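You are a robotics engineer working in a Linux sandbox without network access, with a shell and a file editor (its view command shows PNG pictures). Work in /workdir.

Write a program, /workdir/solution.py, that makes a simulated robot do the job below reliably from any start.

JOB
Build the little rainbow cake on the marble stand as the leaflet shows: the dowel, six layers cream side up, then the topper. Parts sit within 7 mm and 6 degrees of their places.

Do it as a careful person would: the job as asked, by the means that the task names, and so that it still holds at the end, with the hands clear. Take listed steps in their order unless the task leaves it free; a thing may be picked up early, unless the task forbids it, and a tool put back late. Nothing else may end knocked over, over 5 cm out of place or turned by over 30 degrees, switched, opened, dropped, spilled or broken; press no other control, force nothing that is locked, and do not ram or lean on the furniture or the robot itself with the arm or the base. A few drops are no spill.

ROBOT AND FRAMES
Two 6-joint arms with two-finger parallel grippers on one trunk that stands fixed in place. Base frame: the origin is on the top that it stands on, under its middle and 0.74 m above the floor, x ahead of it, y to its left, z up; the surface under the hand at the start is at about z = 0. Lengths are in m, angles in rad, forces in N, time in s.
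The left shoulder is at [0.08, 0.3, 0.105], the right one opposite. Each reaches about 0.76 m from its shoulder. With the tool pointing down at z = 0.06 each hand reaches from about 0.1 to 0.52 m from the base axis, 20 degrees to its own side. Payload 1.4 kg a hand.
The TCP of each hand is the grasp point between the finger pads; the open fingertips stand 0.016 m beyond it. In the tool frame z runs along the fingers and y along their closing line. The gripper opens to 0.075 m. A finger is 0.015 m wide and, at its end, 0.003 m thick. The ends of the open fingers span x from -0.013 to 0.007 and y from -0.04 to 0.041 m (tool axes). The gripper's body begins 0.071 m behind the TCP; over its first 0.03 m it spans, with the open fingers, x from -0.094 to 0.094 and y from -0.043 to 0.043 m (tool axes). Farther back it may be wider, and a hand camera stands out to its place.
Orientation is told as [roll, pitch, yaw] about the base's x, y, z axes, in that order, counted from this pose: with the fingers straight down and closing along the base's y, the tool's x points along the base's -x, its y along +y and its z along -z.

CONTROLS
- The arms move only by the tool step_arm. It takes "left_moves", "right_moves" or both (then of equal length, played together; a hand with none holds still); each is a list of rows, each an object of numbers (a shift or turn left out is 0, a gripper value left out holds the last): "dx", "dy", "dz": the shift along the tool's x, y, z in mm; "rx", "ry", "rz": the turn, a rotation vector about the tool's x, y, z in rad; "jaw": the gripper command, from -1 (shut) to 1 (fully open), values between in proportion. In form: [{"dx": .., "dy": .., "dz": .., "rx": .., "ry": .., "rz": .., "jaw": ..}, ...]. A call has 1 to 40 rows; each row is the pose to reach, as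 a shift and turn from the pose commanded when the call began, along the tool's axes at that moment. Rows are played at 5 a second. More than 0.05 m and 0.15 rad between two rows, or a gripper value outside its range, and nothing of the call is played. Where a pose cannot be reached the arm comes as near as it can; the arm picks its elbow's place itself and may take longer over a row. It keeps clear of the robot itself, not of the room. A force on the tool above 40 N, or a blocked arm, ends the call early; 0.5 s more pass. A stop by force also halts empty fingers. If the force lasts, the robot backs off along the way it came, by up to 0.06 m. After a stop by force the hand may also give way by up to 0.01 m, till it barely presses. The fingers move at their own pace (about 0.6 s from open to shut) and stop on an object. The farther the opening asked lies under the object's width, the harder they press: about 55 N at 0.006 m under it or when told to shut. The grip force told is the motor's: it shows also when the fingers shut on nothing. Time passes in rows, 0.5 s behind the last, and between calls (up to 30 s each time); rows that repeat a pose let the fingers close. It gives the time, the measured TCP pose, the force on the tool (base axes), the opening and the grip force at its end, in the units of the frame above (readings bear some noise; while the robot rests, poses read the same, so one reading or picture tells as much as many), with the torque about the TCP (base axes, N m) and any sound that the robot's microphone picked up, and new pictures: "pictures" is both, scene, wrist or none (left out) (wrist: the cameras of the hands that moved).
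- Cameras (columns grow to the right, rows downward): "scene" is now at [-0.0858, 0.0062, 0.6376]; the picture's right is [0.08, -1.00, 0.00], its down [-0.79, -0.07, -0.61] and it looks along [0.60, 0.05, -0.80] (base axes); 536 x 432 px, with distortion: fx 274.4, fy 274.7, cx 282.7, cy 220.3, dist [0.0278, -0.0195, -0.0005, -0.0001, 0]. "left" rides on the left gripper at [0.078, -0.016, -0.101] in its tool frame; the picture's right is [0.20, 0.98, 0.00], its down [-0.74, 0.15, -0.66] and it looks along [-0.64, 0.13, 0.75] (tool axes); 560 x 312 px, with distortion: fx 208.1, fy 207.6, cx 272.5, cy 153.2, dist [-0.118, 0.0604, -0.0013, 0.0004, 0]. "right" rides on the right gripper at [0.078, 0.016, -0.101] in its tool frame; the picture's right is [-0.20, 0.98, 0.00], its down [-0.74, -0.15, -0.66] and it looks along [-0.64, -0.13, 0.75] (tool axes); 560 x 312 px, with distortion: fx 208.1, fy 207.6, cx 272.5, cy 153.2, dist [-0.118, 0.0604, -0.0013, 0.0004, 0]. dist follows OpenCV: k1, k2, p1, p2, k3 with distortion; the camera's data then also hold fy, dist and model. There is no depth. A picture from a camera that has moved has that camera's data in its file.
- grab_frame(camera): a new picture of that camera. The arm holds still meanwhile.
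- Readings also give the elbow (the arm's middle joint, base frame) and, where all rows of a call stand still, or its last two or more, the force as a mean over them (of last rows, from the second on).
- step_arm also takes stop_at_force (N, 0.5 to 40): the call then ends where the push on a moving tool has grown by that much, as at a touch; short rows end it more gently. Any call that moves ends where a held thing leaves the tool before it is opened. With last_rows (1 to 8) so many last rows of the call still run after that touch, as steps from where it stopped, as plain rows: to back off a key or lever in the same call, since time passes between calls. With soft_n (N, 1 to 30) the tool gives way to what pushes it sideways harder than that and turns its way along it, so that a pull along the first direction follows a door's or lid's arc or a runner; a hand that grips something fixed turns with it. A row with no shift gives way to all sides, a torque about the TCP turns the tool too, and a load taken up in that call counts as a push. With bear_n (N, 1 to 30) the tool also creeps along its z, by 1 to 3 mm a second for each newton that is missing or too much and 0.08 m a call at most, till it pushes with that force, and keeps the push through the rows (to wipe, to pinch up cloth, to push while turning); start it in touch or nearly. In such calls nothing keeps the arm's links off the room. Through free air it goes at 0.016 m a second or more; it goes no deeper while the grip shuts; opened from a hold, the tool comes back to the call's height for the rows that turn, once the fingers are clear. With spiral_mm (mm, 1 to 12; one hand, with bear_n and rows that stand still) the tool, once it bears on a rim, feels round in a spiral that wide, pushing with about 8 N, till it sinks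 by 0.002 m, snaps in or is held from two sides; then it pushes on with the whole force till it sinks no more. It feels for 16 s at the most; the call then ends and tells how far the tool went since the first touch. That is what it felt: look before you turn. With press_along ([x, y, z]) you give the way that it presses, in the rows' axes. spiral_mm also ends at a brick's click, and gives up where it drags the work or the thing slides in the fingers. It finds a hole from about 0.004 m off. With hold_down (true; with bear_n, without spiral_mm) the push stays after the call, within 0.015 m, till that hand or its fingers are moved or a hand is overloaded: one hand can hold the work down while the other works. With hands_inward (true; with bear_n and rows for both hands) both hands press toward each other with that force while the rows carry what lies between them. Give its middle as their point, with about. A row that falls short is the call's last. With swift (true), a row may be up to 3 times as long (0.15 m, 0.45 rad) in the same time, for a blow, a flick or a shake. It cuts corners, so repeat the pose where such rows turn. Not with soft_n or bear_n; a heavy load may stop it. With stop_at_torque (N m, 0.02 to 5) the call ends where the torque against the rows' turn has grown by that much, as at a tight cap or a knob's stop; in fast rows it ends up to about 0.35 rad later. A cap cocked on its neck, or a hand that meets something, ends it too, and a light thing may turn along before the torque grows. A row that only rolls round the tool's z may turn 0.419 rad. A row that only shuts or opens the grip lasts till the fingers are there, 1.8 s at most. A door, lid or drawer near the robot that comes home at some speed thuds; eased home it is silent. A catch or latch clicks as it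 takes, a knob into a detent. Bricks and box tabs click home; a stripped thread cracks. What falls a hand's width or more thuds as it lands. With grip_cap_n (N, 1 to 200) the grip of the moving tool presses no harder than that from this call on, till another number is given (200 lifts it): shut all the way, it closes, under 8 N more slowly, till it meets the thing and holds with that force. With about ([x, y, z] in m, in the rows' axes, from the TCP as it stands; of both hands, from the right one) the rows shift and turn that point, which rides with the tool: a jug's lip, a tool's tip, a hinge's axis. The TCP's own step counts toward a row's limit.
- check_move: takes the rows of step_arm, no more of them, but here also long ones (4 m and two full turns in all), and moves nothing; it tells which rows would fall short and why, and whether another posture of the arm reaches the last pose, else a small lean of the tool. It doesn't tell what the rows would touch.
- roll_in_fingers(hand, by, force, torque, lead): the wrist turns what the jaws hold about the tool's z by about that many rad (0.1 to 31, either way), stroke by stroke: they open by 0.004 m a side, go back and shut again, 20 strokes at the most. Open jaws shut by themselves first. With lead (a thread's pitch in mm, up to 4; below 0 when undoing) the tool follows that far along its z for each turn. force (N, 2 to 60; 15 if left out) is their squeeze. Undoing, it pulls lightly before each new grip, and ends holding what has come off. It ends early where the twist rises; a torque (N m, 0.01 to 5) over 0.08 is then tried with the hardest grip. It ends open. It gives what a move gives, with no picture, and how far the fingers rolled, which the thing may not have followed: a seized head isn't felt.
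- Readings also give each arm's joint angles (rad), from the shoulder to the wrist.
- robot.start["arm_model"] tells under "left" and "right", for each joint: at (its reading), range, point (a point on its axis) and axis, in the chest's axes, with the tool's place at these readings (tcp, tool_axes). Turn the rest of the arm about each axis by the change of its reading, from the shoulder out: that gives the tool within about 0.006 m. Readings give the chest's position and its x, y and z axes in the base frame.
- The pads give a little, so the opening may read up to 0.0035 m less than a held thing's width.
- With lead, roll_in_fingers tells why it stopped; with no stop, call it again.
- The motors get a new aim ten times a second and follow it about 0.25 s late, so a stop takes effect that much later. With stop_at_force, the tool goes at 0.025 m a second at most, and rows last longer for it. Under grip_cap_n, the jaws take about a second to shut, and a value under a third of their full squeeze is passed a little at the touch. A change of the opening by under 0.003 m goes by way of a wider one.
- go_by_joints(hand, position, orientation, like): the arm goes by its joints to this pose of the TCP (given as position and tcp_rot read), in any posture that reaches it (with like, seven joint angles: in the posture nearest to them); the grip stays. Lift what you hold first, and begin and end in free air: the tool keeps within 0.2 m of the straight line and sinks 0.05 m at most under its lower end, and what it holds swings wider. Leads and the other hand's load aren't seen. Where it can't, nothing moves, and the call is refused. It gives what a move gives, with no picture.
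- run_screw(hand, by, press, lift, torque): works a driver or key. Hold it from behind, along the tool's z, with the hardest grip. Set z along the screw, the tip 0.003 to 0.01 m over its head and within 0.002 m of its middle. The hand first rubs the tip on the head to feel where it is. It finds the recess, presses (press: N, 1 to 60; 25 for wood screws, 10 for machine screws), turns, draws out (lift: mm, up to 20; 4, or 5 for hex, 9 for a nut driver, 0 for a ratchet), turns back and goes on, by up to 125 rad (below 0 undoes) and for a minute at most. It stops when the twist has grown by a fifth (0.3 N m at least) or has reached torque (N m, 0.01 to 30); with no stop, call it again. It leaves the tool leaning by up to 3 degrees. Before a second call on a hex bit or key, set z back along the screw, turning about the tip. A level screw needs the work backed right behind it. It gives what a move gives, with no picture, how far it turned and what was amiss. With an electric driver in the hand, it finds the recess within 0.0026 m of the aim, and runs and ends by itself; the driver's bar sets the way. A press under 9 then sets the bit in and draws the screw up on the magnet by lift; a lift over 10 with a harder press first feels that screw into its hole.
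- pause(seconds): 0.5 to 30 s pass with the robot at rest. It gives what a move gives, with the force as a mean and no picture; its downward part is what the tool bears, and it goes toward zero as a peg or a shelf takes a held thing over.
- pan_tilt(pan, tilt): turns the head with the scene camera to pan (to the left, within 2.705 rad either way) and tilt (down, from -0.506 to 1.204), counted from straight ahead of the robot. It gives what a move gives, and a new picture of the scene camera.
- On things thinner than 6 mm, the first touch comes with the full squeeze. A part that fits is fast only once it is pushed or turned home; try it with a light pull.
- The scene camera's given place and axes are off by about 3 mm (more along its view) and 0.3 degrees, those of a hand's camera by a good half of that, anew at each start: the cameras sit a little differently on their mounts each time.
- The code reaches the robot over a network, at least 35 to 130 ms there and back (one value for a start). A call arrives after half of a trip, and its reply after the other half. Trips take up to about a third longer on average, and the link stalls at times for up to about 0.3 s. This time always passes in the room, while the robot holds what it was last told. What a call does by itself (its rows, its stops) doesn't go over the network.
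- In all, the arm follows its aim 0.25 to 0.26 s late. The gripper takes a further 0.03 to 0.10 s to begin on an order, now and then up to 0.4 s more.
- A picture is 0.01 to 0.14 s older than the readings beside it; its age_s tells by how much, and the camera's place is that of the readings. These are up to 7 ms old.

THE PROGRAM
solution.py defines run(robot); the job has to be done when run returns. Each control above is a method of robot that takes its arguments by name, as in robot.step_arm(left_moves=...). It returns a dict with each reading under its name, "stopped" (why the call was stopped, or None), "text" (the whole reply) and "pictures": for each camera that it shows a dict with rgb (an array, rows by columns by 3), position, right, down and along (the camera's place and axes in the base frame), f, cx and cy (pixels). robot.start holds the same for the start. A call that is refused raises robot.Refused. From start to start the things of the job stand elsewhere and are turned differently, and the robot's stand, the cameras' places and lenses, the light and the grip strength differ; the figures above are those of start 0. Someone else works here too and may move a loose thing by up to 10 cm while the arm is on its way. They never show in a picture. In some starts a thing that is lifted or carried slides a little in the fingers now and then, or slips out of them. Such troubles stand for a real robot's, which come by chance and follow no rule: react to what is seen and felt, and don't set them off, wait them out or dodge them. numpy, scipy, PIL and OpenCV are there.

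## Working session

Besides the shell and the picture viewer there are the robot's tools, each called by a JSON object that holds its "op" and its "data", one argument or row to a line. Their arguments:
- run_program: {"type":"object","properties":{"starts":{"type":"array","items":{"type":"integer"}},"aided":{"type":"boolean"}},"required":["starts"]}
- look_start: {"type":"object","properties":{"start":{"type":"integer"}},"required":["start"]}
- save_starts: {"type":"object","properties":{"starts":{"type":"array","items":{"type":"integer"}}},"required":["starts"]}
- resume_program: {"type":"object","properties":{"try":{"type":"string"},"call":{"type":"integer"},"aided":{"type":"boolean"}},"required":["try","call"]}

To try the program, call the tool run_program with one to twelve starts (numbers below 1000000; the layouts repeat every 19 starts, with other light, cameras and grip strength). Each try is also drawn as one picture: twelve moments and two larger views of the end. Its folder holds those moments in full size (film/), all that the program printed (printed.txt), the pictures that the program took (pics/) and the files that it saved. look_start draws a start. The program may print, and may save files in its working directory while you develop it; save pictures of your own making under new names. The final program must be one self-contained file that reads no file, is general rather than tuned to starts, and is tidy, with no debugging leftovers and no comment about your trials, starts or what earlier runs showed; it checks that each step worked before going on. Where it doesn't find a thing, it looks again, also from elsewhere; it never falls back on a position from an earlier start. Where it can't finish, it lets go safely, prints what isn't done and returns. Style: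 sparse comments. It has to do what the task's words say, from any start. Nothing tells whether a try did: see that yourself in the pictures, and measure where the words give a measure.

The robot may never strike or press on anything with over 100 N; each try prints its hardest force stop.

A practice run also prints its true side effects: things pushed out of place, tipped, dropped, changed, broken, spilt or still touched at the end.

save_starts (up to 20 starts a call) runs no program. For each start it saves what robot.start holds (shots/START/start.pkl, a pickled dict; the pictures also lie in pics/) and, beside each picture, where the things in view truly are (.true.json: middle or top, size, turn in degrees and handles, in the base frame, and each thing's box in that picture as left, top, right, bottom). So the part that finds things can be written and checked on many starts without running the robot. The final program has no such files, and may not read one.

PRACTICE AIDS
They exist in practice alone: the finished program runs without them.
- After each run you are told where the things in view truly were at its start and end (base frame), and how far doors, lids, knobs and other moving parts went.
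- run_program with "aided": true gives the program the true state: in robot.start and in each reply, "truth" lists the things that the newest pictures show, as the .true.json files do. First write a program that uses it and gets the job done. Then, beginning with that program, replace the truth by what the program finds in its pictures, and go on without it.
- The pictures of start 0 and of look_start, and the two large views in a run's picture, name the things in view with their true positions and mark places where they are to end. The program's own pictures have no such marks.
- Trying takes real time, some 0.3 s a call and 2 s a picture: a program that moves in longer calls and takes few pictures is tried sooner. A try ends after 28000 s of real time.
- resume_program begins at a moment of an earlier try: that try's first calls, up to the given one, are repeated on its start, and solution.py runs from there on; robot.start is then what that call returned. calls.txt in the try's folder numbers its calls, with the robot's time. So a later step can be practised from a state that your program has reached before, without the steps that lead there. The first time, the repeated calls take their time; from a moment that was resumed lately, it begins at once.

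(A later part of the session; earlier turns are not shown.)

```bash
cd /workdir && ls && wc -l src/*.py && cat build.sh && cat src/room.py
```

```text
__pycache__
build.sh
det0.pkl
det1.pkl
dev.py
e1.py
e2.py
e3.py
e4.py
e5.py
e6.py
ed.py
fin.py
kin0.py
lg.sh
mont.py
o0.txt
o1.txt
old_states
pics
pv.py
rp.py
rp21.txt
rp23.txt
runs
scenes.pkl
shots
solution.py
src
src_bak1
src_bak2
src_bak3
src_old1
src_old2
start0
stash.sh
t1.py
t10.py
t11.py
t12.py
t13.py
t14.py
t15.py
t16.py
t17.py
t18.py
t19.py
t2.py
t20.py
t21.py
t22.py
t23.py
t24.py
t25.py
t26.py
t27.py
t28.py
t29.py
t3.py
t30.py
t31.py
t32.py
t33.py
t34.py
t35.py
t36.py
t4.py
t40.py
t41.py
t42.py
t43.py
t44.py
t45.py
t46.py
t47.py
t48.py
t49.py
t5.py
t50.py
t51.py
t52.py
t53.py
t6.py
t7.py
t8.py
t9.py
top_fit.pkl
top_scene.pkl
tt.py
v
ws.py
   294 src/arm.py
    80 src/cam.py
    31 src/exp_base.py
    37 src/exp_drop.py
     5 src/exp_one.py
    21 src/exp_self.py
    13 src/exp_top.py
   334 src/find.py
   478 src/job.py
   156 src/kin.py
   141 src/parts.py
   143 src/plan.py
    62 src/rec.py
   253 src/render.py
   115 src/room.py
    87 src/topper.py
  2250 total
#!/bin/bash
cd /workdir/src; cat kin.py cam.py render.py find.py $(ls topper.py 2>/dev/null) arm.py room.py parts.py plan.py job.py rec.py $@ > ../solution.py; cd ..; python3 -m py_compile solution.py


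def outside(gaps):
    return norm(np.maximum(gaps, 0)) + np.minimum(gaps.max(-1), 0)


class Box:
    def __init__(self, T, half):
        self.back, self.half = inv(T), half
        self.hull = apply(T, grid(*[(-1, 1)] * 3).T * half)

    def distance(self, points):
        return outside(np.abs(apply(self.back, points)) - self.half)


class Cylinder:
    def __init__(self, T, radius, height):
        self.back, self.half = inv(T @ pose(p=height / 2 * UP)), (radius, height / 2)
        self.hull = apply(T, np.vstack([ring(radius, 0, 16), ring(radius, height, 16)]))

    def distance(self, points):
        local = apply(self.back, points)
        return outside(np.stack([norm(local[..., :2]), np.abs(local[..., 2])], -1) - self.half)


def apart(points, others):
    return np.minimum(cKDTree(others.reshape(-1, 3)).query(points, distance_upper_bound=0.1)[0].min(-1), 0.1)


class Room:
    """The board, the stand and the other solids on the table, by name."""

    def __init__(self, rig):
        self.rig, self.board, self.stand = rig, None, None
        self.things = {"trunk": Cylinder(np.eye(4), 0.035, 0.7), "trunk foot": Cylinder(np.eye(4), 0.058, 0.08)}
        feet = {arm: pose(p=rig.other(arm).chain.foot * [1, 1, 0]) for arm in rig.arms}
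        self.other_foot = {arm: [Box(T, [0.037, 0.103, 0.043]), Cylinder(shifted(T, 0.008 * AHEAD), 0.049, 0.16)] for arm, T in feet.items()}

    def height(self, points):
        return np.minimum(points[..., 2], self.board.distance(points))

    def distance(self, arm, points, skip=()):
        solids = [solid for name, solid in self.things.items() if name not in skip] + self.other_foot[arm]
        return np.min([solid.distance(points) for solid in solids], 0)

    def off_board(self, p):
        return outside(np.abs(apply(self.board.back, p))[..., :2] - BOARD_HALF[:2])

    def landing(self, view, p, height):
        """Where the line of sight to p is that high over the stand, the board or the table."""
        uv = view.project(p)
        p = view.at_height(uv, STAND_TOP + height)
        if self.stand is not None and norm((p - self.stand)[:2]) < STAND_R:
            return p
        outward = self.off_board(view.at_height(uv, BOARD + height))
        return view.at_height(uv, height + BOARD * np.clip(1 - outward / 0.035, 0, 1))

    def rested(self, view, shape, found):
        """The same fit, moved along the line of sight till the thing rests on what is under it."""
        middle = apply(found.T, shape.middle)
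        height = middle[2] - apply(found.T, shape.hull)[:, 2].min()
        return Fit(shifted(found.T, self.landing(view, middle, height) - middle), found.match)

    def room_for(self, arm, q, opening, others):
        body = arm.body(q, opening)
        return np.minimum(np.minimum(self.distance(arm, body), self.height(body)).min(-1), apart(body, others) - 0.013)

    def raised(self, arm, q, z, inward):
        T = arm.tool(q)
        out, side, _ = turn(UP, arm.chain.bearing(T[:3, 3])).T
        p = T[:3, 3] + max(z - T[2, 3], 0) * UP - inward * out
        found = arm.solve(pose(turn(-side, np.arange(0, 1.0, 0.12)) @ T[:3, :3], p), 0.03)
        return found[reached(found)][0] if reached(found).any() else q

    def route(self, arm, goal, opening, wanted=0.028):
        """The shortest way to the goal that keeps clear, and by how much it fails to."""
        ends, other = np.array([arm.aim, goal]), self.rig.other(arm)
        others = other.body(other.q)
        places, rooms = arm.tool(ends)[:, :3, 3], self.room_for(arm, ends, opening, others)
        detours = [[self.raised(arm, q, z, inward) for inward in (0, 0.06, 0.13)] for z in (0, 0.09, 0.13, 0.17, 0.21, 0.26)
                   for q in ends]
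        ways = [[arm.aim, a, b, goal] for leaving, coming in zip(detours[::2], detours[1::2]) for a in leaving for b in coming]
        lengths = norm(np.diff(arm.chain.fk(np.array(ways))[..., :3, 3], axis=1)).sum(1)
        best = None, np.inf
        for i in np.argsort(lengths):
            rows = spaced(arm, ways[i], 0.015, 0.1)
            gone = norm(arm.tool(rows)[:, None, :3, 3] - places)
            need = np.minimum(wanted, (rooms - 0.004 + 0.22 * gone).min(1))
            lack = max((need - self.room_for(arm, rows, opening, others)).max(), -3 * arm.own_room(rows).min())
            if lack < best[1]:
                best = spaced(arm, ways[i]), lack
            if lack <= 0:
                break
        return best

    def viewpoint(self, arm, target, points, busy, beside, slope):
        """Joint angles at which this hand's camera sees the points round a target from the side, clear of the busy arm."""
        around, far, rise, pan, dip = grid(np.linspace(-0.8, 0.8, 9), (0.19, 0.215, 0.24, 0.28), slope + np.array([-0.12, 0, 0.12]),
                                           np.linspace(-0.5, 0.5, 5), (0.05, 0.18, 0.3))
        heading = arm.chain.bearing(target) + around
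        rays = turn(UP, heading) @ turn(LEFT, rise) @ AHEAD
        R = tool_axes(heading + pan, 0.85 - rise + dip)
        tools = pose(R, target - along(rays, far) - R @ arm.mount[:3, 3])
        q = arm.solve(tools)
        uv = arm.lens.pixels(apply(inv(tools @ arm.mount), target + points))
        free = ndimage.distance_transform_edt(np.pad(~arm.own_mask(NARROW)[1:-1, 1:-1], 1))
        shown = ndimage.map_coordinates(free, [uv[..., 1], uv[..., 0]], order=0).min(-1)
        costs = arm.strain(q) + 15 * far + 4 * (across(rays) @ across(beside)) ** 4 + 25 * (rise - slope) ** 2
        i = np.flatnonzero(reached(q) & (shown > 14))
        room = self.room_for(arm, q[i], NARROW, busy)
        if not (room > 0.008).any():
            return None
        j = np.argmin(costs[i] + (np.maximum(0.04 - room, 0) / 0.01) ** 2)
        log('viewpoint', arm.side, len(i), [float(x[i[j]].round(2)) for x in (around, far, rise, pan, dip)], 'room', mm(room[j]), 'cos', (across(rays[i[j]]) @ across(beside)).round(2))
        return q[i[j]]
```

```bash
cd /workdir && cat src/plan.py
```

```text
HOVER, NEAR = 0.038, 0.009
EASY, HARD, HOPELESS, REGRASP = 3.5, 8.0, 50.0, 2.0
ASIDE = np.linspace(-2.4, 2.4, 25)[:, None]
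HAND_CORNERS = np.vstack([grid([0.097], (-0.03, 0.03), (-0.09, -0.125)).T, grid((-0.094, 0.007), (-0.045, 0.045), [-0.07]).T])
# The room that each point of the hand and the links needs at a grasp: none at the fingertips.
MARGINS = np.r_[np.clip(0.2 * (norm(HAND - 0.016 * UP) - 0.008), 0, 0.012), np.full(60, 0.012)]


def gape(width):
    return np.minimum(width + 0.028, WIDE)


class Option:
    def __init__(self, cost=np.inf, arm=None, index=None, T=None):
        self.cost, self.arm, self.index, self.T = cost, arm, index, T

    def __lt__(self, other):
        return self.cost < other.cost


class Planner:
    """Chooses grasps and poses for one part by how strained and how cramped they are."""

    def __init__(self, room, part, mouth):
        self.room, self.part, self.mouth = room, part, mouth
        _, some, family = np.unique(np.c_[part.lean, part.level, part.costs], True, True, axis=0)
        self.onward = {}
        for arm in room.rig.arms:
            costs = self.seat_costs(arm, part.grasps[some], part.widths[some])[:, family.ravel()]
            self.onward[arm] = part.costs + (costs + part.facing * np.cos(self.yaws(arm, part.grasps)) ** 2).min(0)

    def clear_costs(self, arm, q, widths, skip=()):
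        """q holds some stations for each grasp."""
        body = arm.body(q, gape(widths))[..., :len(MARGINS), :]
        edge = np.where(body[..., 2] < BOARD, self.room.off_board(body), np.inf)
        room = (np.minimum(self.room.distance(arm, body, (self.part.name, *skip)), edge) - MARGINS).min((0, -1))
        fits = (room > 0) & (self.room.height(body) > MARGINS).all((0, -1))
        return np.where(fits, (np.maximum(0.014 - room, 0) / 0.007) ** 2, np.inf)

    def yaws(self, arm, grasps):
        return arm.chain.bearing(self.mouth) + ASIDE - angle_about(UP, LEFT, grasps[:, :3, 1])

    def seat_costs(self, arm, grasps, widths):
        tools, down = pose(turn(UP, self.yaws(arm, grasps)), self.mouth) @ grasps, self.part.reach_down(grasps)
        seated = shifted(tools, along(-UP, down))
        q = arm.solve(np.array([shifted(tools, HOVER * UP), seated, self.part.backed(seated)]))
        costs = arm.strain(q).max(0) + 0.6 * ASIDE ** 2 + (self.part.depth - down) / 0.015
        i = np.nonzero(np.isfinite(costs))
        costs[i] += 0.2 * self.clear_costs(arm, q[:, i[0], i[1]], widths[i[1]], ("dowel", "cake"))
        return costs

    def seat(self, arm, grasps, widths):
        """The best tool pose for one grasp with the part at the mouth of its place."""
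        yaws = self.yaws(arm, grasps)
        costs = self.seat_costs(arm, grasps, widths) + self.part.facing * np.cos(yaws) ** 2
        return Option(costs.min(), arm, 0, pose(turn(UP, yaws.flat[costs.argmin()]), self.mouth) @ grasps[0])

    def stations(self, arm, tools):
        return arm.solve(np.array([tools, self.part.backed(tools, 0.4), self.part.backed(tools), shifted(tools, self.part.lift * UP)]))

    def reach_costs(self, arm, tools):
        costs = np.full(tools.shape[:-2], np.inf)
        i = apply(tools, HAND_CORNERS)[..., 2].min(-1) > 0.012
        i[i] = arm.leeway(arm.chain.ik(tools[i])).min(-1) > -0.05
        costs[i] = arm.strain(self.stations(arm, tools[i])).max(0)
        return costs

    def best_grasp(self, arm, T, grasps, widths, further):
        best, tools = Option(), T @ grasps
        costs, some = further.copy(), np.isfinite(further)
        costs[some] += self.reach_costs(arm, tools[some])
        for i in np.array_split(np.argsort(costs), 1 + len(costs) // 50):
            i = i[costs[i] < best.cost]
            if len(i):
                total = costs[i] + self.clear_costs(arm, self.stations(arm, tools[i]), widths[i])
                best = min(best, Option(total.min(), arm, i[total.argmin()], T))
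        return best

    def free_places(self, arm):
        places = grid(np.arange(0.14, 0.5, 0.02), np.arange(-0.42, 0.43, 0.02), [BOARD]).T
        edge = self.room.off_board(places)
        places[edge > 0, 2] = 0
        room = np.minimum(self.room.distance(arm, places + 0.01 * UP, [self.part.name]), 1.6 * np.abs(edge))
        reach = norm((places - arm.chain.foot)[:, :2])
        return places[[np.argmax(np.minimum(room, 0.11) - 0.5 * np.abs(reach - wanted)) for wanted in (0.22, 0.33)]]

    def rests(self, arm, turns):
        """Poses in which the part touches the table at a free place."""
        part, turns = self.part, (turn(UP, circle(12))[:, None] @ turns).reshape(-1, 3, 3)
        origins = -np.c_[times(turns, part.middle)[:, :2], (part.shape.hull @ turns[:, 2].T).min(0)]
        return pose(turns, self.free_places(arm)[:, None] + origins).reshape(-1, 4, 4)

    def set_aside(self, arm, hold):
        poses = self.rests(arm, self.part.resting)
        return poses[np.argmin(self.reach_costs(arm, poses @ inv(hold)) + 200 * apply(poses, self.part.middle)[:, 2])]

    def layover(self, arm, grasps, widths, so_far, twice=True):
        """The best of these grasps for laying the part down so that it can be taken up in a better one, and that pose."""
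        part, poses = self.part, self.rests(arm, self.part.resting)
        bounds = (so_far + self.reach_costs(arm, poses[:, None] @ grasps)).min(1)
        useful, i = np.flatnonzero(self.onward[arm] < EASY)[::2], np.isfinite(bounds)
        again = self.onward[arm][useful] + self.reach_costs(arm, poses[i, None] @ part.grasps[useful])
        bounds[i] += again.min(1, initial=EASY)
        best = Option()
        for further in range(1 + twice):
            for k in np.argsort(bounds)[:12] if best.cost > HARD else ():
                if REGRASP + bounds[k] < best.cost:
                    option = self.best_grasp(arm, poses[k], grasps, widths, so_far + REGRASP)
                    if option < best:
                        option.cost += min(self.best_way(poses[k], further).cost, HOPELESS)
                    best = min(best, option)
        return best

    def best_way(self, T, layovers, bias=lambda arm: 0):
        part, tools = self.part, T @ self.part.grasps
        best = min(self.best_grasp(arm, T, part.grasps, part.widths, onward + bias(arm)) for arm, onward in self.onward.items())
        for arm in self.onward if layovers and best.cost > EASY else ():
            costs = self.reach_costs(arm, tools) + bias(arm)
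            i = np.flatnonzero(costs + REGRASP < best.cost)
            costs = costs[i] + self.clear_costs(arm, self.stations(arm, tools[i]), part.widths[i])
            i, costs = i[costs + REGRASP < best.cost], costs[costs + REGRASP < best.cost]
            if len(i):
                some = slice(None, None, 1 + len(i) // 120)
                option = self.layover(arm, part.grasps[i[some]], part.widths[i[some]], costs[some], layovers > 1)
                if option < best:
                    best = Option(option.cost, arm, i[some][option.index], option.T)
        return best

    def choose(self, present=None):
        """The arm and the grasp to take the part with; an arm that is present would rather not turn its hand."""
        part = self.part
        T = shifted(part.T, max(-self.room.height(apply(part.T, part.shape.hull)).min(), 0) * UP)

        def within(angle, tool):
            return np.einsum("nij,ij->n", (T @ part.grasps)[:, :3, :3], tool[:3, :3]) > 1 + 2 * np.cos(angle)

        def bias(arm):
            crossing = max(-np.sign(arm.chain.foot[1]) * T[1, 3], 0)
            return 4 * crossing + sum(within(0.45, tool) for tool in part.missed) - (arm is present) * 0.7 * within(0.245, arm.tool())

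        return self.best_way(T, 2, bias)
```

```bash
cd /workdir && cat src/job.py
```

```text
PARKED = (-0.45, 0.25, 0.19, 0.5, 0.0)
LOOKOUTS = [(0.1, 0.2, 0.16, 0.3, 0.9), (0.6, 0.2, 0.15, 0.22, -0.6), (0.75, 0.24, 0.17, 0.55, 0.1)]


def posture(arm, inward, reach, z, lean, twist):
    """Joint angles for a pose told from the arm's foot, the same for both arms but mirrored."""
    sense = -np.sign(arm.chain.foot[1])
    p = np.r_[arm.chain.foot[:2], z] + turn(UP, sense * inward)[:, 0] * reach
    return arm.solve(pose(tool_axes(sense * (inward + twist), lean), p), 0.01)


class Baker:
    def __init__(self, robot):
        self.rig = Rig(robot)
        self.arms, self.room = self.rig.arms, Room(self.rig)
        self.calibration = Calibration(self.arms)
        self.parts = [Dowel("dowel", 0), *(Layer(name, k) for k, name in enumerate(ORDER, 1)), Topper("topper", len(ORDER) + 1)]
        self.placed = 0
        self.marks, self.mouths, self.practised = {}, {}, set()
        self.busy = self.hold = self.width = None

    def hindered(self, arm, goal, opening):
        other = self.rig.other(arm)
        return apart(arm.body(goal, opening), other.body(other.q)) < 0.025 or self.room.route(arm, goal, opening)[1] > 0.006

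    def go(self, arm, goal, opening=None, insist=True):
        """Travel through free air; with insist, the other arm makes way if it has to."""
        if not reached(goal):
            raise Trouble("a pose is out of reach")
        if np.abs(goal - arm.aim).max() < 0.02 and abs((opening or arm.opening) - arm.opening) < 0.003:
            return
        other, widest = self.rig.other(arm), max(opening or 0, arm.opening)
        if insist and self.hindered(arm, goal, widest):
            self.go(other, posture(other, *PARKED), insist=False)
        rows, lack = self.room.route(arm, goal, widest)
        if lack > 0:
            log('way', arm.side, len(rows), 'lack', mm(lack))
        if lack > 0.02:
            raise Trouble("there is no clear way")
        self.rig.move(arm, rows, goal, opening=opening)

    def park(self):
        for arm in sorted(self.arms, key=lambda arm: arm is self.busy):
            if arm.aim is not None and self.room.board:
                self.go(arm, posture(arm, *PARKED), insist=False)
            self.rig.anchor(arm, posture(arm, *PARKED))

    def mouth(self):
        return self.calibration.x[self.marks["mouth"]].copy()

    def note_cake(self, stand):
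        things, self.room.stand = self.room.things, stand
        things["stand"] = Cylinder(pose(p=stand * [1, 1, 0]), STAND_R, STAND_TOP)
        if self.placed:
            things["dowel"] = Cylinder(pose(p=stand), 0.009, POLE)
            crown = (self.placed == len(self.parts)) * (TOPPER_H - PIN_L - LAYER_H)
            things["cake"] = Cylinder(pose(p=stand), LAYER_R, (self.placed - 1) * LAYER_H + crown)

    def note_part(self, part, T):
        middle = apply(T, part.middle)
        R = swing(T[:3, 2], UP) @ T[:3, :3] if T[2, 2] > np.cos(part.plumb) else T[:3, :3]
        part.T = pose(R, middle - R @ part.middle)
        self.room.things[part.name] = part.solid()

    def note_layers(self, view, layers, gate):
        """Keep the loose layers as solids and as landmarks; one that lies farther off than gate has been moved."""
        sighted = []
        for name, found in layers.items():
            top, mark = apply(found.T, SPONGE_H * UP), self.marks.get(name)
            if name in ORDER[:max(self.placed - (self.hold is None), 0)] or found.match < 0.85 and mark:
                continue
            if mark is None or norm(top - self.calibration.x[mark]) > gate + 0.15 * norm(top - view.T[:3, 3]) ** 2:
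                log('new place of', name, mm(found.p))
                level = 0.003 if -0.008 < self.room.off_board(top) < 0.04 or view.arm else 0.0007
                self.marks[name] = self.calibration.landmark(top, [0.006, 0.006, level])
                self.room.things[name] = Cylinder(found.T, LAYER_R, LAYER_H)
                if name in ORDER:
                    self.note_part(self.parts[1 + ORDER.index(name)], found.T)
            sighted.append((self.marks[name], top, True))
        if view.arm:
            self.calibration.add(view, sighted)

    def covered(self, view, skip=()):
        """Mask of the things that are known."""
        hulls = [solid.hull for name, solid in self.room.things.items() if name not in (*skip, "trunk")]
        mask = np.any([masked(view, hull) for hull in hulls if apply(inv(view.T), hull)[:, 2].min() > 0.02], 0)
        return ndimage.binary_dilation(mask | view.robot, iterations=2)

    def take_stock(self, view):
        """Enter the furniture, the stand and the layers that a picture of the scene camera shows."""
        room, board, leaflet = self.room, find_board(view), find_leaflet(view)
        if board:
            room.board = Box(shifted(board.T, -0.05 * UP), BOARD_HALF + 0.05 * UP)
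        if leaflet:
            slant = np.arctan(LEAFLET_SLOPE)
            room.things["leaflet"] = Box(pose(turn(LEFT, slant), leaflet_corners(leaflet[0]).mean(0)),
                                         [0.004, LEAFLET_W / 2, LEAFLET_H / 2 / np.cos(slant)])
            view.robot |= masked(view, leaflet_corners(leaflet[0], 0.02))
        stand = room.board and find_stand(view, room)
        log('stock', board and (mm(board.p), round(board.match, 2)), leaflet, stand and (mm(stand.p), round(stand.match, 2)))
        if stand and (room.stand is None or norm(stand.p - room.stand) > 0.015):
            self.note_cake(stand.p)
            self.marks["mouth"] = self.calibration.landmark(stand.p + (self.placed > 0) * POLE * UP, [0.007, 0.007, 0.0007])
            self.practised.clear()
        if room.board and room.stand is not None:
            self.note_layers(view, find_layers(view, room, ([0.01, 0.01, 0.0005], 0.2)), -0.06)
            cloth = find_cloth(view, self.covered(view, ["cloth"]))
            if cloth:
                room.things["cloth"] = cloth
            return True

    def search(self, part, view):
        found = part.search(view, self.room, self.covered(view, [part.name, "stand", "rest"]))
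        log('search', part.name, found and (mm(found.p), mm(found.axis)), truth(part))
        if found:
            self.note_part(part, found.T)
        return found

    def lookouts(self):
        """Pictures of the table from the head and then, once the arms are calibrated, from the hands."""
        self.park()
        for pan in (0.0, -0.5, 0.5):
            view = self.rig.overlook(pan)
            if self.take_stock(view):
                yield view
        if not self.room.board or self.room.stand is None:
            raise Trouble("the board with the stand is not to be seen")
        for arm, spec in itertools.product(self.arms, LOOKOUTS * bool(self.calibration.sightings)):
            self.go(arm, posture(arm, *spec), NARROW)
            yield self.rig.look(arm)

    def survey(self, *wanted):
        """Look from one place after another till the wanted parts are found."""
        for view in self.lookouts():
            wanted = [part for part in wanted if not self.search(part, view)]
            if not wanted:
                return True

    def calibrate(self):
        views = {arm: [] for arm in self.arms}
        for spec in LOOKOUTS:
            paths = {arm: spaced(arm, [arm.aim, posture(arm, *spec)]) for arm in views}
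            self.rig.play({arm: np.vstack([path, path[-1]]) for arm, path in paths.items()})
            for arm in views:
                views[arm].append(self.rig.look(arm))
        for arm in views:
            arm.find_mount(views[arm])
            for view in views[arm]:
                layers = find_layers(view, self.room)
                self.note_layers(view, {name: layers[name] for name in layers if name in self.marks}, 0.07)
        self.calibration.solve((200, 50, 20, 10, 5, 5))

    def inspect(self, arm, part):
        """Measure the part from close by."""
        view = self.rig.look(arm)
        layers = find_layers(view, self.room)
        self.note_layers(view, layers, 0.016)
        self.calibration.solve()
        before, view.T = view.T, arm.tool() @ arm.mount
        found = Fit(view.T @ inv(before) @ layers[part.name].T) if part.name in layers else part.spot(view, part.T)
        log('spot', mm(view.T[:3, 3] - before[:3, 3]), found and (mm(found.p), mm(found.axis), round(found.match, 2)), 'was', mm(part.T[:3, 3]), truth(part))
        if not found:
            raise Trouble("it is not where it was")
        self.note_part(part, found.T)

    def tell_ends(self, dowel):
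        """Look along a fallen dowel to learn which end has the bore."""
        middle, axis = apply(dowel.T, dowel.middle), dowel.T[:3, 2]
        for arm in sorted(self.arms, key=lambda arm: -abs(unit(middle - arm.chain.foot) @ axis)):
            other = self.rig.other(arm)
            q = self.room.viewpoint(arm, middle, along(axis, [-0.07, 0.07]), other.body(other.q), across(axis), 0.6)
            if q is None:
                continue
            self.go(arm, q, NARROW)
            view = self.rig.look(arm)
            found = dowel.spot(view, dowel.T)
            facing = found and unit(view.T[:3, 3] - middle) @ found.axis
            if found and abs(facing) > 0.3:
                flip = pose(turn(AHEAD, np.pi), DOWEL_L * UP)
                T = found.T if facing > 0 else found.T @ flip
                log('ends', arm.side, round(facing, 2), round(found.match, 2), round(bore_darkness(view, T), 2))
                return self.note_part(dowel, T if bore_darkness(view, T) > 0.22 else T @ flip)
        raise Trouble("its ends are not to be seen")

    def approach(self, part, planner):
        """Hover where the best grasp begins and measure the part from there; returns that grasp's index."""
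        arm = None
        for _ in range(4):
            option = planner.choose(arm)
            if option.arm is None:
                raise Trouble("there is no way to grasp it")
            tool, opening = part.T @ part.grasps[option.index], gape(part.widths[option.index])
            change = part.backed(tool) - option.arm.tool()
            log('choose', part.name, option.arm.side, round(option.cost, 2), 'lean', round(part.lean[option.index], 2), 'width', mm([opening, part.grips[option.index]]), 'q', option.arm.solve(tool))
            if option.arm is arm and norm(change[:3, 3]) < 0.03 and np.abs(change).max() < 0.3:
                if abs(arm.opening - opening) > 0.004:
                    self.rig.grip(arm, opening)
                return option.index
            arm = self.busy = option.arm
            other = self.rig.other(arm)
            if apart(other.body(other.q), arm.body(planner.stations(arm, tool), WIDE)) < 0.05:
                self.go(other, posture(other, *PARKED), insist=False)
            self.go(arm, arm.solve(part.backed(tool), 0.04), opening)
            self.inspect(arm, part)
        raise Trouble("it does not stay in one place")

    def pick(self, part, planner):
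        index = self.approach(part, planner)
        rig, arm, grasp, width = self.rig, self.busy, part.grasps[index], part.grips[index]
        part.missed.append(part.T @ grasp)
        far, near = (part.backed(part.T @ grasp, share) for share in (0.7, 0.17))
        rows = np.vstack([line(arm, arm.tool(), far), line(arm, far, near)])
        for tolerance in (0.0033, 0.0037, 0.005):
            rig.settle(arm, shaken(np.vstack([rows, line(arm, arm.tool(rows[-1]), part.T @ grasp, 0.0025)])))
            view = rig.look(arm)
            found = part.spot(view, part.T) if part.number == 0 else part.track(view, part.T, 0.008)
            moved = found and apply(found.T, part.middle) - apply(part.T, part.middle)
            if not found or norm(moved) > 0.014 or norm(found.axis - part.T[:3, 2]) > 0.35:
                log('at grasp', found and (mm(moved), mm(found.axis), round(found.match, 2)), truth(part))
                raise Trouble("it is not between the fingers")
            part.T = shifted(part.T, moved)
            off, rows = (inv(arm.tool()) @ part.T @ grasp)[:3, 3], [arm.q]
            log('at grasp', mm(found.p), mm(found.axis), round(found.match, 2), 'off', mm(off), 'lag', mm(arm.aim - arm.q), truth(part))
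            if np.abs(off * [1.1, 0.8, 1]).max() < tolerance:
                break
        else:
            raise Trouble("the fingers do not get round it")
        if part.number == 0 and part.lies():
            self.lower(arm.tool(), 0.008)
        hold = shifted(inv(arm.tool()) @ part.T, -off[1] * LEFT)
        rig.grip(arm, 0)
        log('opening', mm(arm.opening), truth(part))
        if abs(arm.opening + 0.0013 - width) > 0.002 + 0.07 * width:
            raise Trouble("the fingers missed it")
        self.width, part.missed = arm.opening, []
        self.note_hold(part, hold)
        self.room.things.pop(part.name, None)
        self.marks.pop(part.name, None)
        rig.glide(arm, shifted(arm.tool(), part.lift * UP), 0.006)

    def note_hold(self, part, hold):
        self.hold = hold
        self.busy.load = np.zeros((0, 3)) if hold is None else apply(hold, part.shape.hull)

    def lower(self, goal, most):
        """Slide down to the goal, and on by at most that much till the part bears; returns how far it stays above."""
        arm = self.busy
        for beyond in np.minimum(np.arange(0.005, most + 0.006, 0.007), most):
            rows = line(arm, arm.tool(), shifted(goal, -beyond * UP), 0.005)
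            self.rig.move(arm, shaken(np.vstack([rows, [rows[-1]] * 4])))
            above = (arm.tool() - goal)[2, 3]
            log('lowered', mm((arm.tool() - goal)[:3, 3]), 'beyond', mm(beyond))
            if above + beyond > 0.0025:
                break
        return above

    def release(self, part):
        arm = self.busy
        T = arm.tool()
        self.rig.grip(arm, gape(self.width))
        self.note_hold(part, None)
        self.rig.glide(arm, part.backed(T), 0.01)

    def lay_down(self, part, T):
        arm = self.busy
        log('lay down at', mm(T[:3, 3]), mm(T[:3, 2]))
        self.go(arm, arm.solve(shifted(T @ inv(self.hold), part.lift * UP), 0.04))
        self.lower(T @ inv(self.hold), 0.012)
        T = arm.tool() @ self.hold
        self.release(part)
        self.note_part(part, T)

    def sight(self, part, reach, first):
        """Where both hands' cameras show the held part and the mouth of its place, in the holding arm's frame.

        At first the mouth may lie outside the holding hand's picture; the third result tells whether both saw it.
        """
        arm, seen, mouths, views, sure = self.busy, [], [], [], True
        T = arm.tool() @ self.hold
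        for a in (arm, self.rig.other(arm)):
            view = self.rig.look(a)
            found = part.track(view, shifted(T, self.mouths[a] - self.mouths[arm]), 0.014 if a is arm else reach + 0.004)
            if not found:
                raise Trouble(f"the {a.side} hand does not see it in the fingers")
            T, hull = found.T, apply(found.T, part.shape.hull)
            mouth = find_mouth(view, part.number, self.mouths[a], reach, ndimage.binary_dilation(masked(view, hull), iterations=3))
            if first and a is arm and not (mouth and view.project(mouth.p)[1] > 8):
                mouth, sure = Fit(pose(p=self.mouths[a])), False
            if not mouth:
                raise Trouble(f"the {a.side} hand does not see its place")
            self.mouths[a] = mouth.p
            log('  ', a.side, 'held', mm(found.p), mm(found.axis), round(found.match, 2), 'mouth', mm(mouth.p), mm(mouth.axis), round(mouth.match, 2))
            seen.append(found), mouths.append(mouth), views.append(view)
        if part.number == 0 and seen[1].p[2] - mouths[1].p[2] > 0.018:
            seen[1] = Fit(slide_to_end(views[1], seen[1].T))
        rays, to = ([found.p - view.T[:3, 3] for found, view in zip(fits, views)] for fits in (mouths, seen))
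        sides = np.vstack([across(np.array(rays)), np.cross(across(rays[1]), unit(rays[1]))])
        offset = np.linalg.solve(sides, (sides * [*to, to[1]]).sum(1))
        axis, before = unit(np.cross(*np.cross([found.axis for found in seen], rays))), (arm.tool() @ self.hold)[:3, 2]
        change = axis * np.sign(axis[2]) - before
        axis = before + change * max(0.5, 1 - 0.02 / norm(change))
        rise = np.cross(sides[0], unit(rays[0]))
        slid = rise @ (to[0] - offset)
        log('   resid', mm(slid))
        if abs(slid) > 0.015:
            raise Trouble("the hands' cameras disagree on where it is")
        now = pose(swing(seen[0].axis, axis) @ seen[0].T[:3, :3], seen[0].p - slid / rise[2] * UP)
        self.note_hold(part, inv(arm.tool()) @ now)
        self.mouths[arm], self.views = now[:3, 3] - offset, views
        return now, self.mouths[arm], sure

    def in_line(self, part):
        """Whether both hands' cameras show the held part upright and in line with its place."""
        T = self.busy.tool() @ self.hold
        for arm in self.arms:
            view = self.rig.look(arm)
            found = part.track(view, shifted(T, self.mouths[arm] - self.mouths[self.busy]), 0.01)
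            side = across(self.mouths[arm] - view.T[:3, 3])
            log('   in line', arm.side, found and (mm((found.p - self.mouths[arm]) @ side), mm(found.axis @ side), mm(found.p - self.mouths[arm])[2], round(found.match, 2)))
            if not found or abs((found.p - self.mouths[arm]) @ side) > 0.004 or abs(found.axis @ side) > 0.2:
                return False
        return True

    def engage(self, part):
        """Line the part up over the mouth and sink it a little way in, by the shoulder alone so that it keeps its line."""
        rig, arm, sure = self.rig, self.busy, False
        for attempt in range(9):
            now, mouth, sure = self.sight(part, 0.01 if sure else 0.03, attempt == 0)
            offset, upright = now[:3, 3] - mouth, swing(now[:3, 2], UP) @ now[:3, :3]
            _, joints, axes = arm.chain.frames(arm.q)
            sink = np.cross(axes[1], now[:3, 3] - joints[1])
            miss = offset - sink * offset[2] / sink[2]
            log('offset', mm(offset), 'miss', mm(miss[:2]), 'axis', mm(now[:2, 2]), 'mouth', mm(mouth), truth(part), truth(self.parts[0]) if part.number else '')
            level = norm(now[:2, 2]) < 0.05 + 0.005 * attempt
            if sure and level and norm(miss) < 0.0012 + 0.0001 * attempt and offset[2] < NEAR + 0.009:
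                before, q = arm.tool(), arm.aim.copy()
                q[1] = arm.q[1] + STICTION[1] + (offset[2] + 0.01) / -sink[2]
                rig.move(arm, np.linspace(arm.aim, q, 9)[1:], q)
                depth = mouth[2] - (arm.tool() @ self.hold)[2, 3]
                log('sunk to', mm(depth), 'lag', mm(arm.aim - arm.q))
                if depth > 0.0055 and self.in_line(part):
                    return pose(upright, mouth)
                rig.move(arm, np.linspace(arm.aim, arm.solve(shifted(before, 0.008 * UP), 0), 4)[1:])
            goal = pose(upright, mouth + sink * NEAR / sink[2]) @ inv(self.hold)
            rig.settle(arm, shaken(line(arm, arm.tool(), goal)))
        raise Trouble("it will not go in")

    def place(self, part, planner, regrasp):
        """Put the held part in its place, or else lay it down for a better grasp."""
        rig, arm, watcher = self.rig, self.busy, self.rig.other(self.busy)
        grasps, widths = inv(self.hold)[None], np.array([self.width])
        direct = planner.seat(arm, grasps, widths)
        layover = planner.layover(arm, grasps, widths, np.zeros(1)) if regrasp or direct.cost > EASY else Option()
        log('seat cost', round(direct.cost, 2), 'layover', round(layover.cost, 2))
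        if layover.cost < direct.cost + regrasp * HARD:
            return self.lay_down(part, layover.T)
        if np.isinf(direct.cost):
            raise Trouble("its place is out of reach")
        seat = direct.T
        down, over = part.reach_down(grasps[0]), shifted(seat, HOVER * UP)
        tools = shifted(seat, along(UP, [HOVER, -down / 2, -down]))
        busy = arm.body(arm.solve(np.vstack([tools, part.backed(tools[1:])]), -1), gape(self.width))
        viewpoint = self.room.viewpoint(watcher, planner.mouth, part.watched, busy, planner.mouth - (seat @ arm.mount)[:3, 3], part.slope)
        if viewpoint is None:
            raise Trouble("the other hand has nowhere to watch from")
        if not self.hindered(watcher, viewpoint, watcher.opening):
            self.go(watcher, viewpoint, NARROW, insist=False)
        self.go(arm, arm.solve(over, 0.04))
        self.go(watcher, viewpoint, NARROW, insist=False)
        self.mouths = {a: planner.mouth for a in self.arms}
        if (arm, type(part)) in self.practised:
            rig.settle(arm, shaken(line(arm, arm.tool(), shifted(seat, (NEAR + 0.004) * UP))))
        T = self.engage(part)
        for view in self.views:
            self.calibration.add(view, [(self.marks["mouth"], self.mouths[view.arm], view.arm is arm)])
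        down = part.reach_down(inv(self.hold))
        above = self.lower(shifted(T, -down * UP) @ inv(self.hold), 0.012 * (down >= part.depth))
        if down - above < min(0.014, down - 0.005):
            raise Trouble("it does not slide home")
        self.release(part)
        if not self.confirm(part):
            raise Trouble("it does not sit in its place")
        self.practised.add((arm, type(part)))
        return True

    def confirm(self, part):
        for arm in (self.rig.other(self.busy), self.busy):
            view = self.rig.look(arm)
            miss = part.seat_miss(view, self.mouths[arm])
            log('confirm', arm.side, miss is not None and mm(miss), truth(part))
            if miss is not None and norm(np.cross(miss, unit(self.mouths[arm] - view.T[:3, 3]))) < 0.007:
                return True

    def get_clear(self, part):
        """Draw the busy hand back from whatever it is at."""
        arm = self.busy
        if self.hold is not None and arm.opening < 0.5 * self.width:
            self.note_hold(part, None)
        if self.hold is not None:
            lack = (self.mouth()[2] if self.mouths else BOARD + 0.03) + 0.03 - (arm.tool() @ self.hold)[2, 3]
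            if lack > 0.01:
                self.rig.glide(arm, shifted(arm.tool(), lack * UP))
        elif arm and self.room.distance(arm, apply(arm.tool(), 0.01 * UP)) < 0.02:
            self.width = max(arm.opening, 0.01)
            self.release(part)

    def recover(self, part):
        """Get clear after a failed step and look round; tells whether the part is in its place after all."""
        self.get_clear(part)
        if self.hold is None and self.mouths and self.confirm(part):
            self.park()
            return True
        self.mouths = {}
        if not self.survey(*[part] * (self.hold is None)):
            raise Trouble("it is nowhere to be seen")
        if self.hold is None and part.number == 0 and part.lies():
            self.tell_ends(part)

    def add(self, part):
        failed, misses = part.T is None, 0
        for whim in (0, 0, 0.25, -0.25, 0, 0.45, -0.45, 0.1, -0.1, 0.3, -0.3, 0):
            self.arms[0].whim = self.arms[1].whim = whim * failed
            try:
                if failed and self.recover(part):
                    return True
                failed, planner = False, Planner(self.room, part, self.mouth())
                if self.hold is None:
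                    misses = 0
                    self.pick(part, planner)
                if self.place(part, planner, misses >= 2):
                    return True
            except Trouble as trouble:
                failed, misses = True, misses + 1
                print(f"{part.name}: {trouble}")
                log('TROUBLE', part.name, trouble, truth(part))
                trouble_hook(self)

    def prepare(self):
        self.survey(self.parts[0], self.parts[-1])
        self.calibrate()

    def leave(self):
        """Put down what is still held and take the hands away."""
        if self.placed < len(self.parts) and self.busy:
            part = self.parts[self.placed]
            self.get_clear(part)
            if self.hold is not None:
                self.lay_down(part, Planner(self.room, part, self.mouth()).set_aside(self.busy, self.hold))
        self.park()

    def build(self):
        ready = self.room.stand is not None or persist(self.prepare)
        while ready and self.placed < len(self.parts) and self.add(self.parts[self.placed]):
            self.room.things.pop(self.parts[self.placed].name, None)
            self.placed, self.mouths = self.placed + 1, {}
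            self.calibration.solve()
            if self.placed == 1:
                self.marks["mouth"] = self.calibration.landmark(self.mouth() + POLE * UP, [0.003, 0.003, 0.001])
            self.note_cake(self.mouth() - POLE * UP)
            checkpoint(self)
        persist(self.leave)
        left = [part.name for part in self.parts[self.placed:]]
        print("Not put in place: " + ", ".join(left) if left else "The cake is built.")


def persist(step):
    for _ in range(3):
        try:
            step()
            return True
        except Trouble as trouble:
            print(trouble)


def run(robot):
    Baker(robot).build()
```

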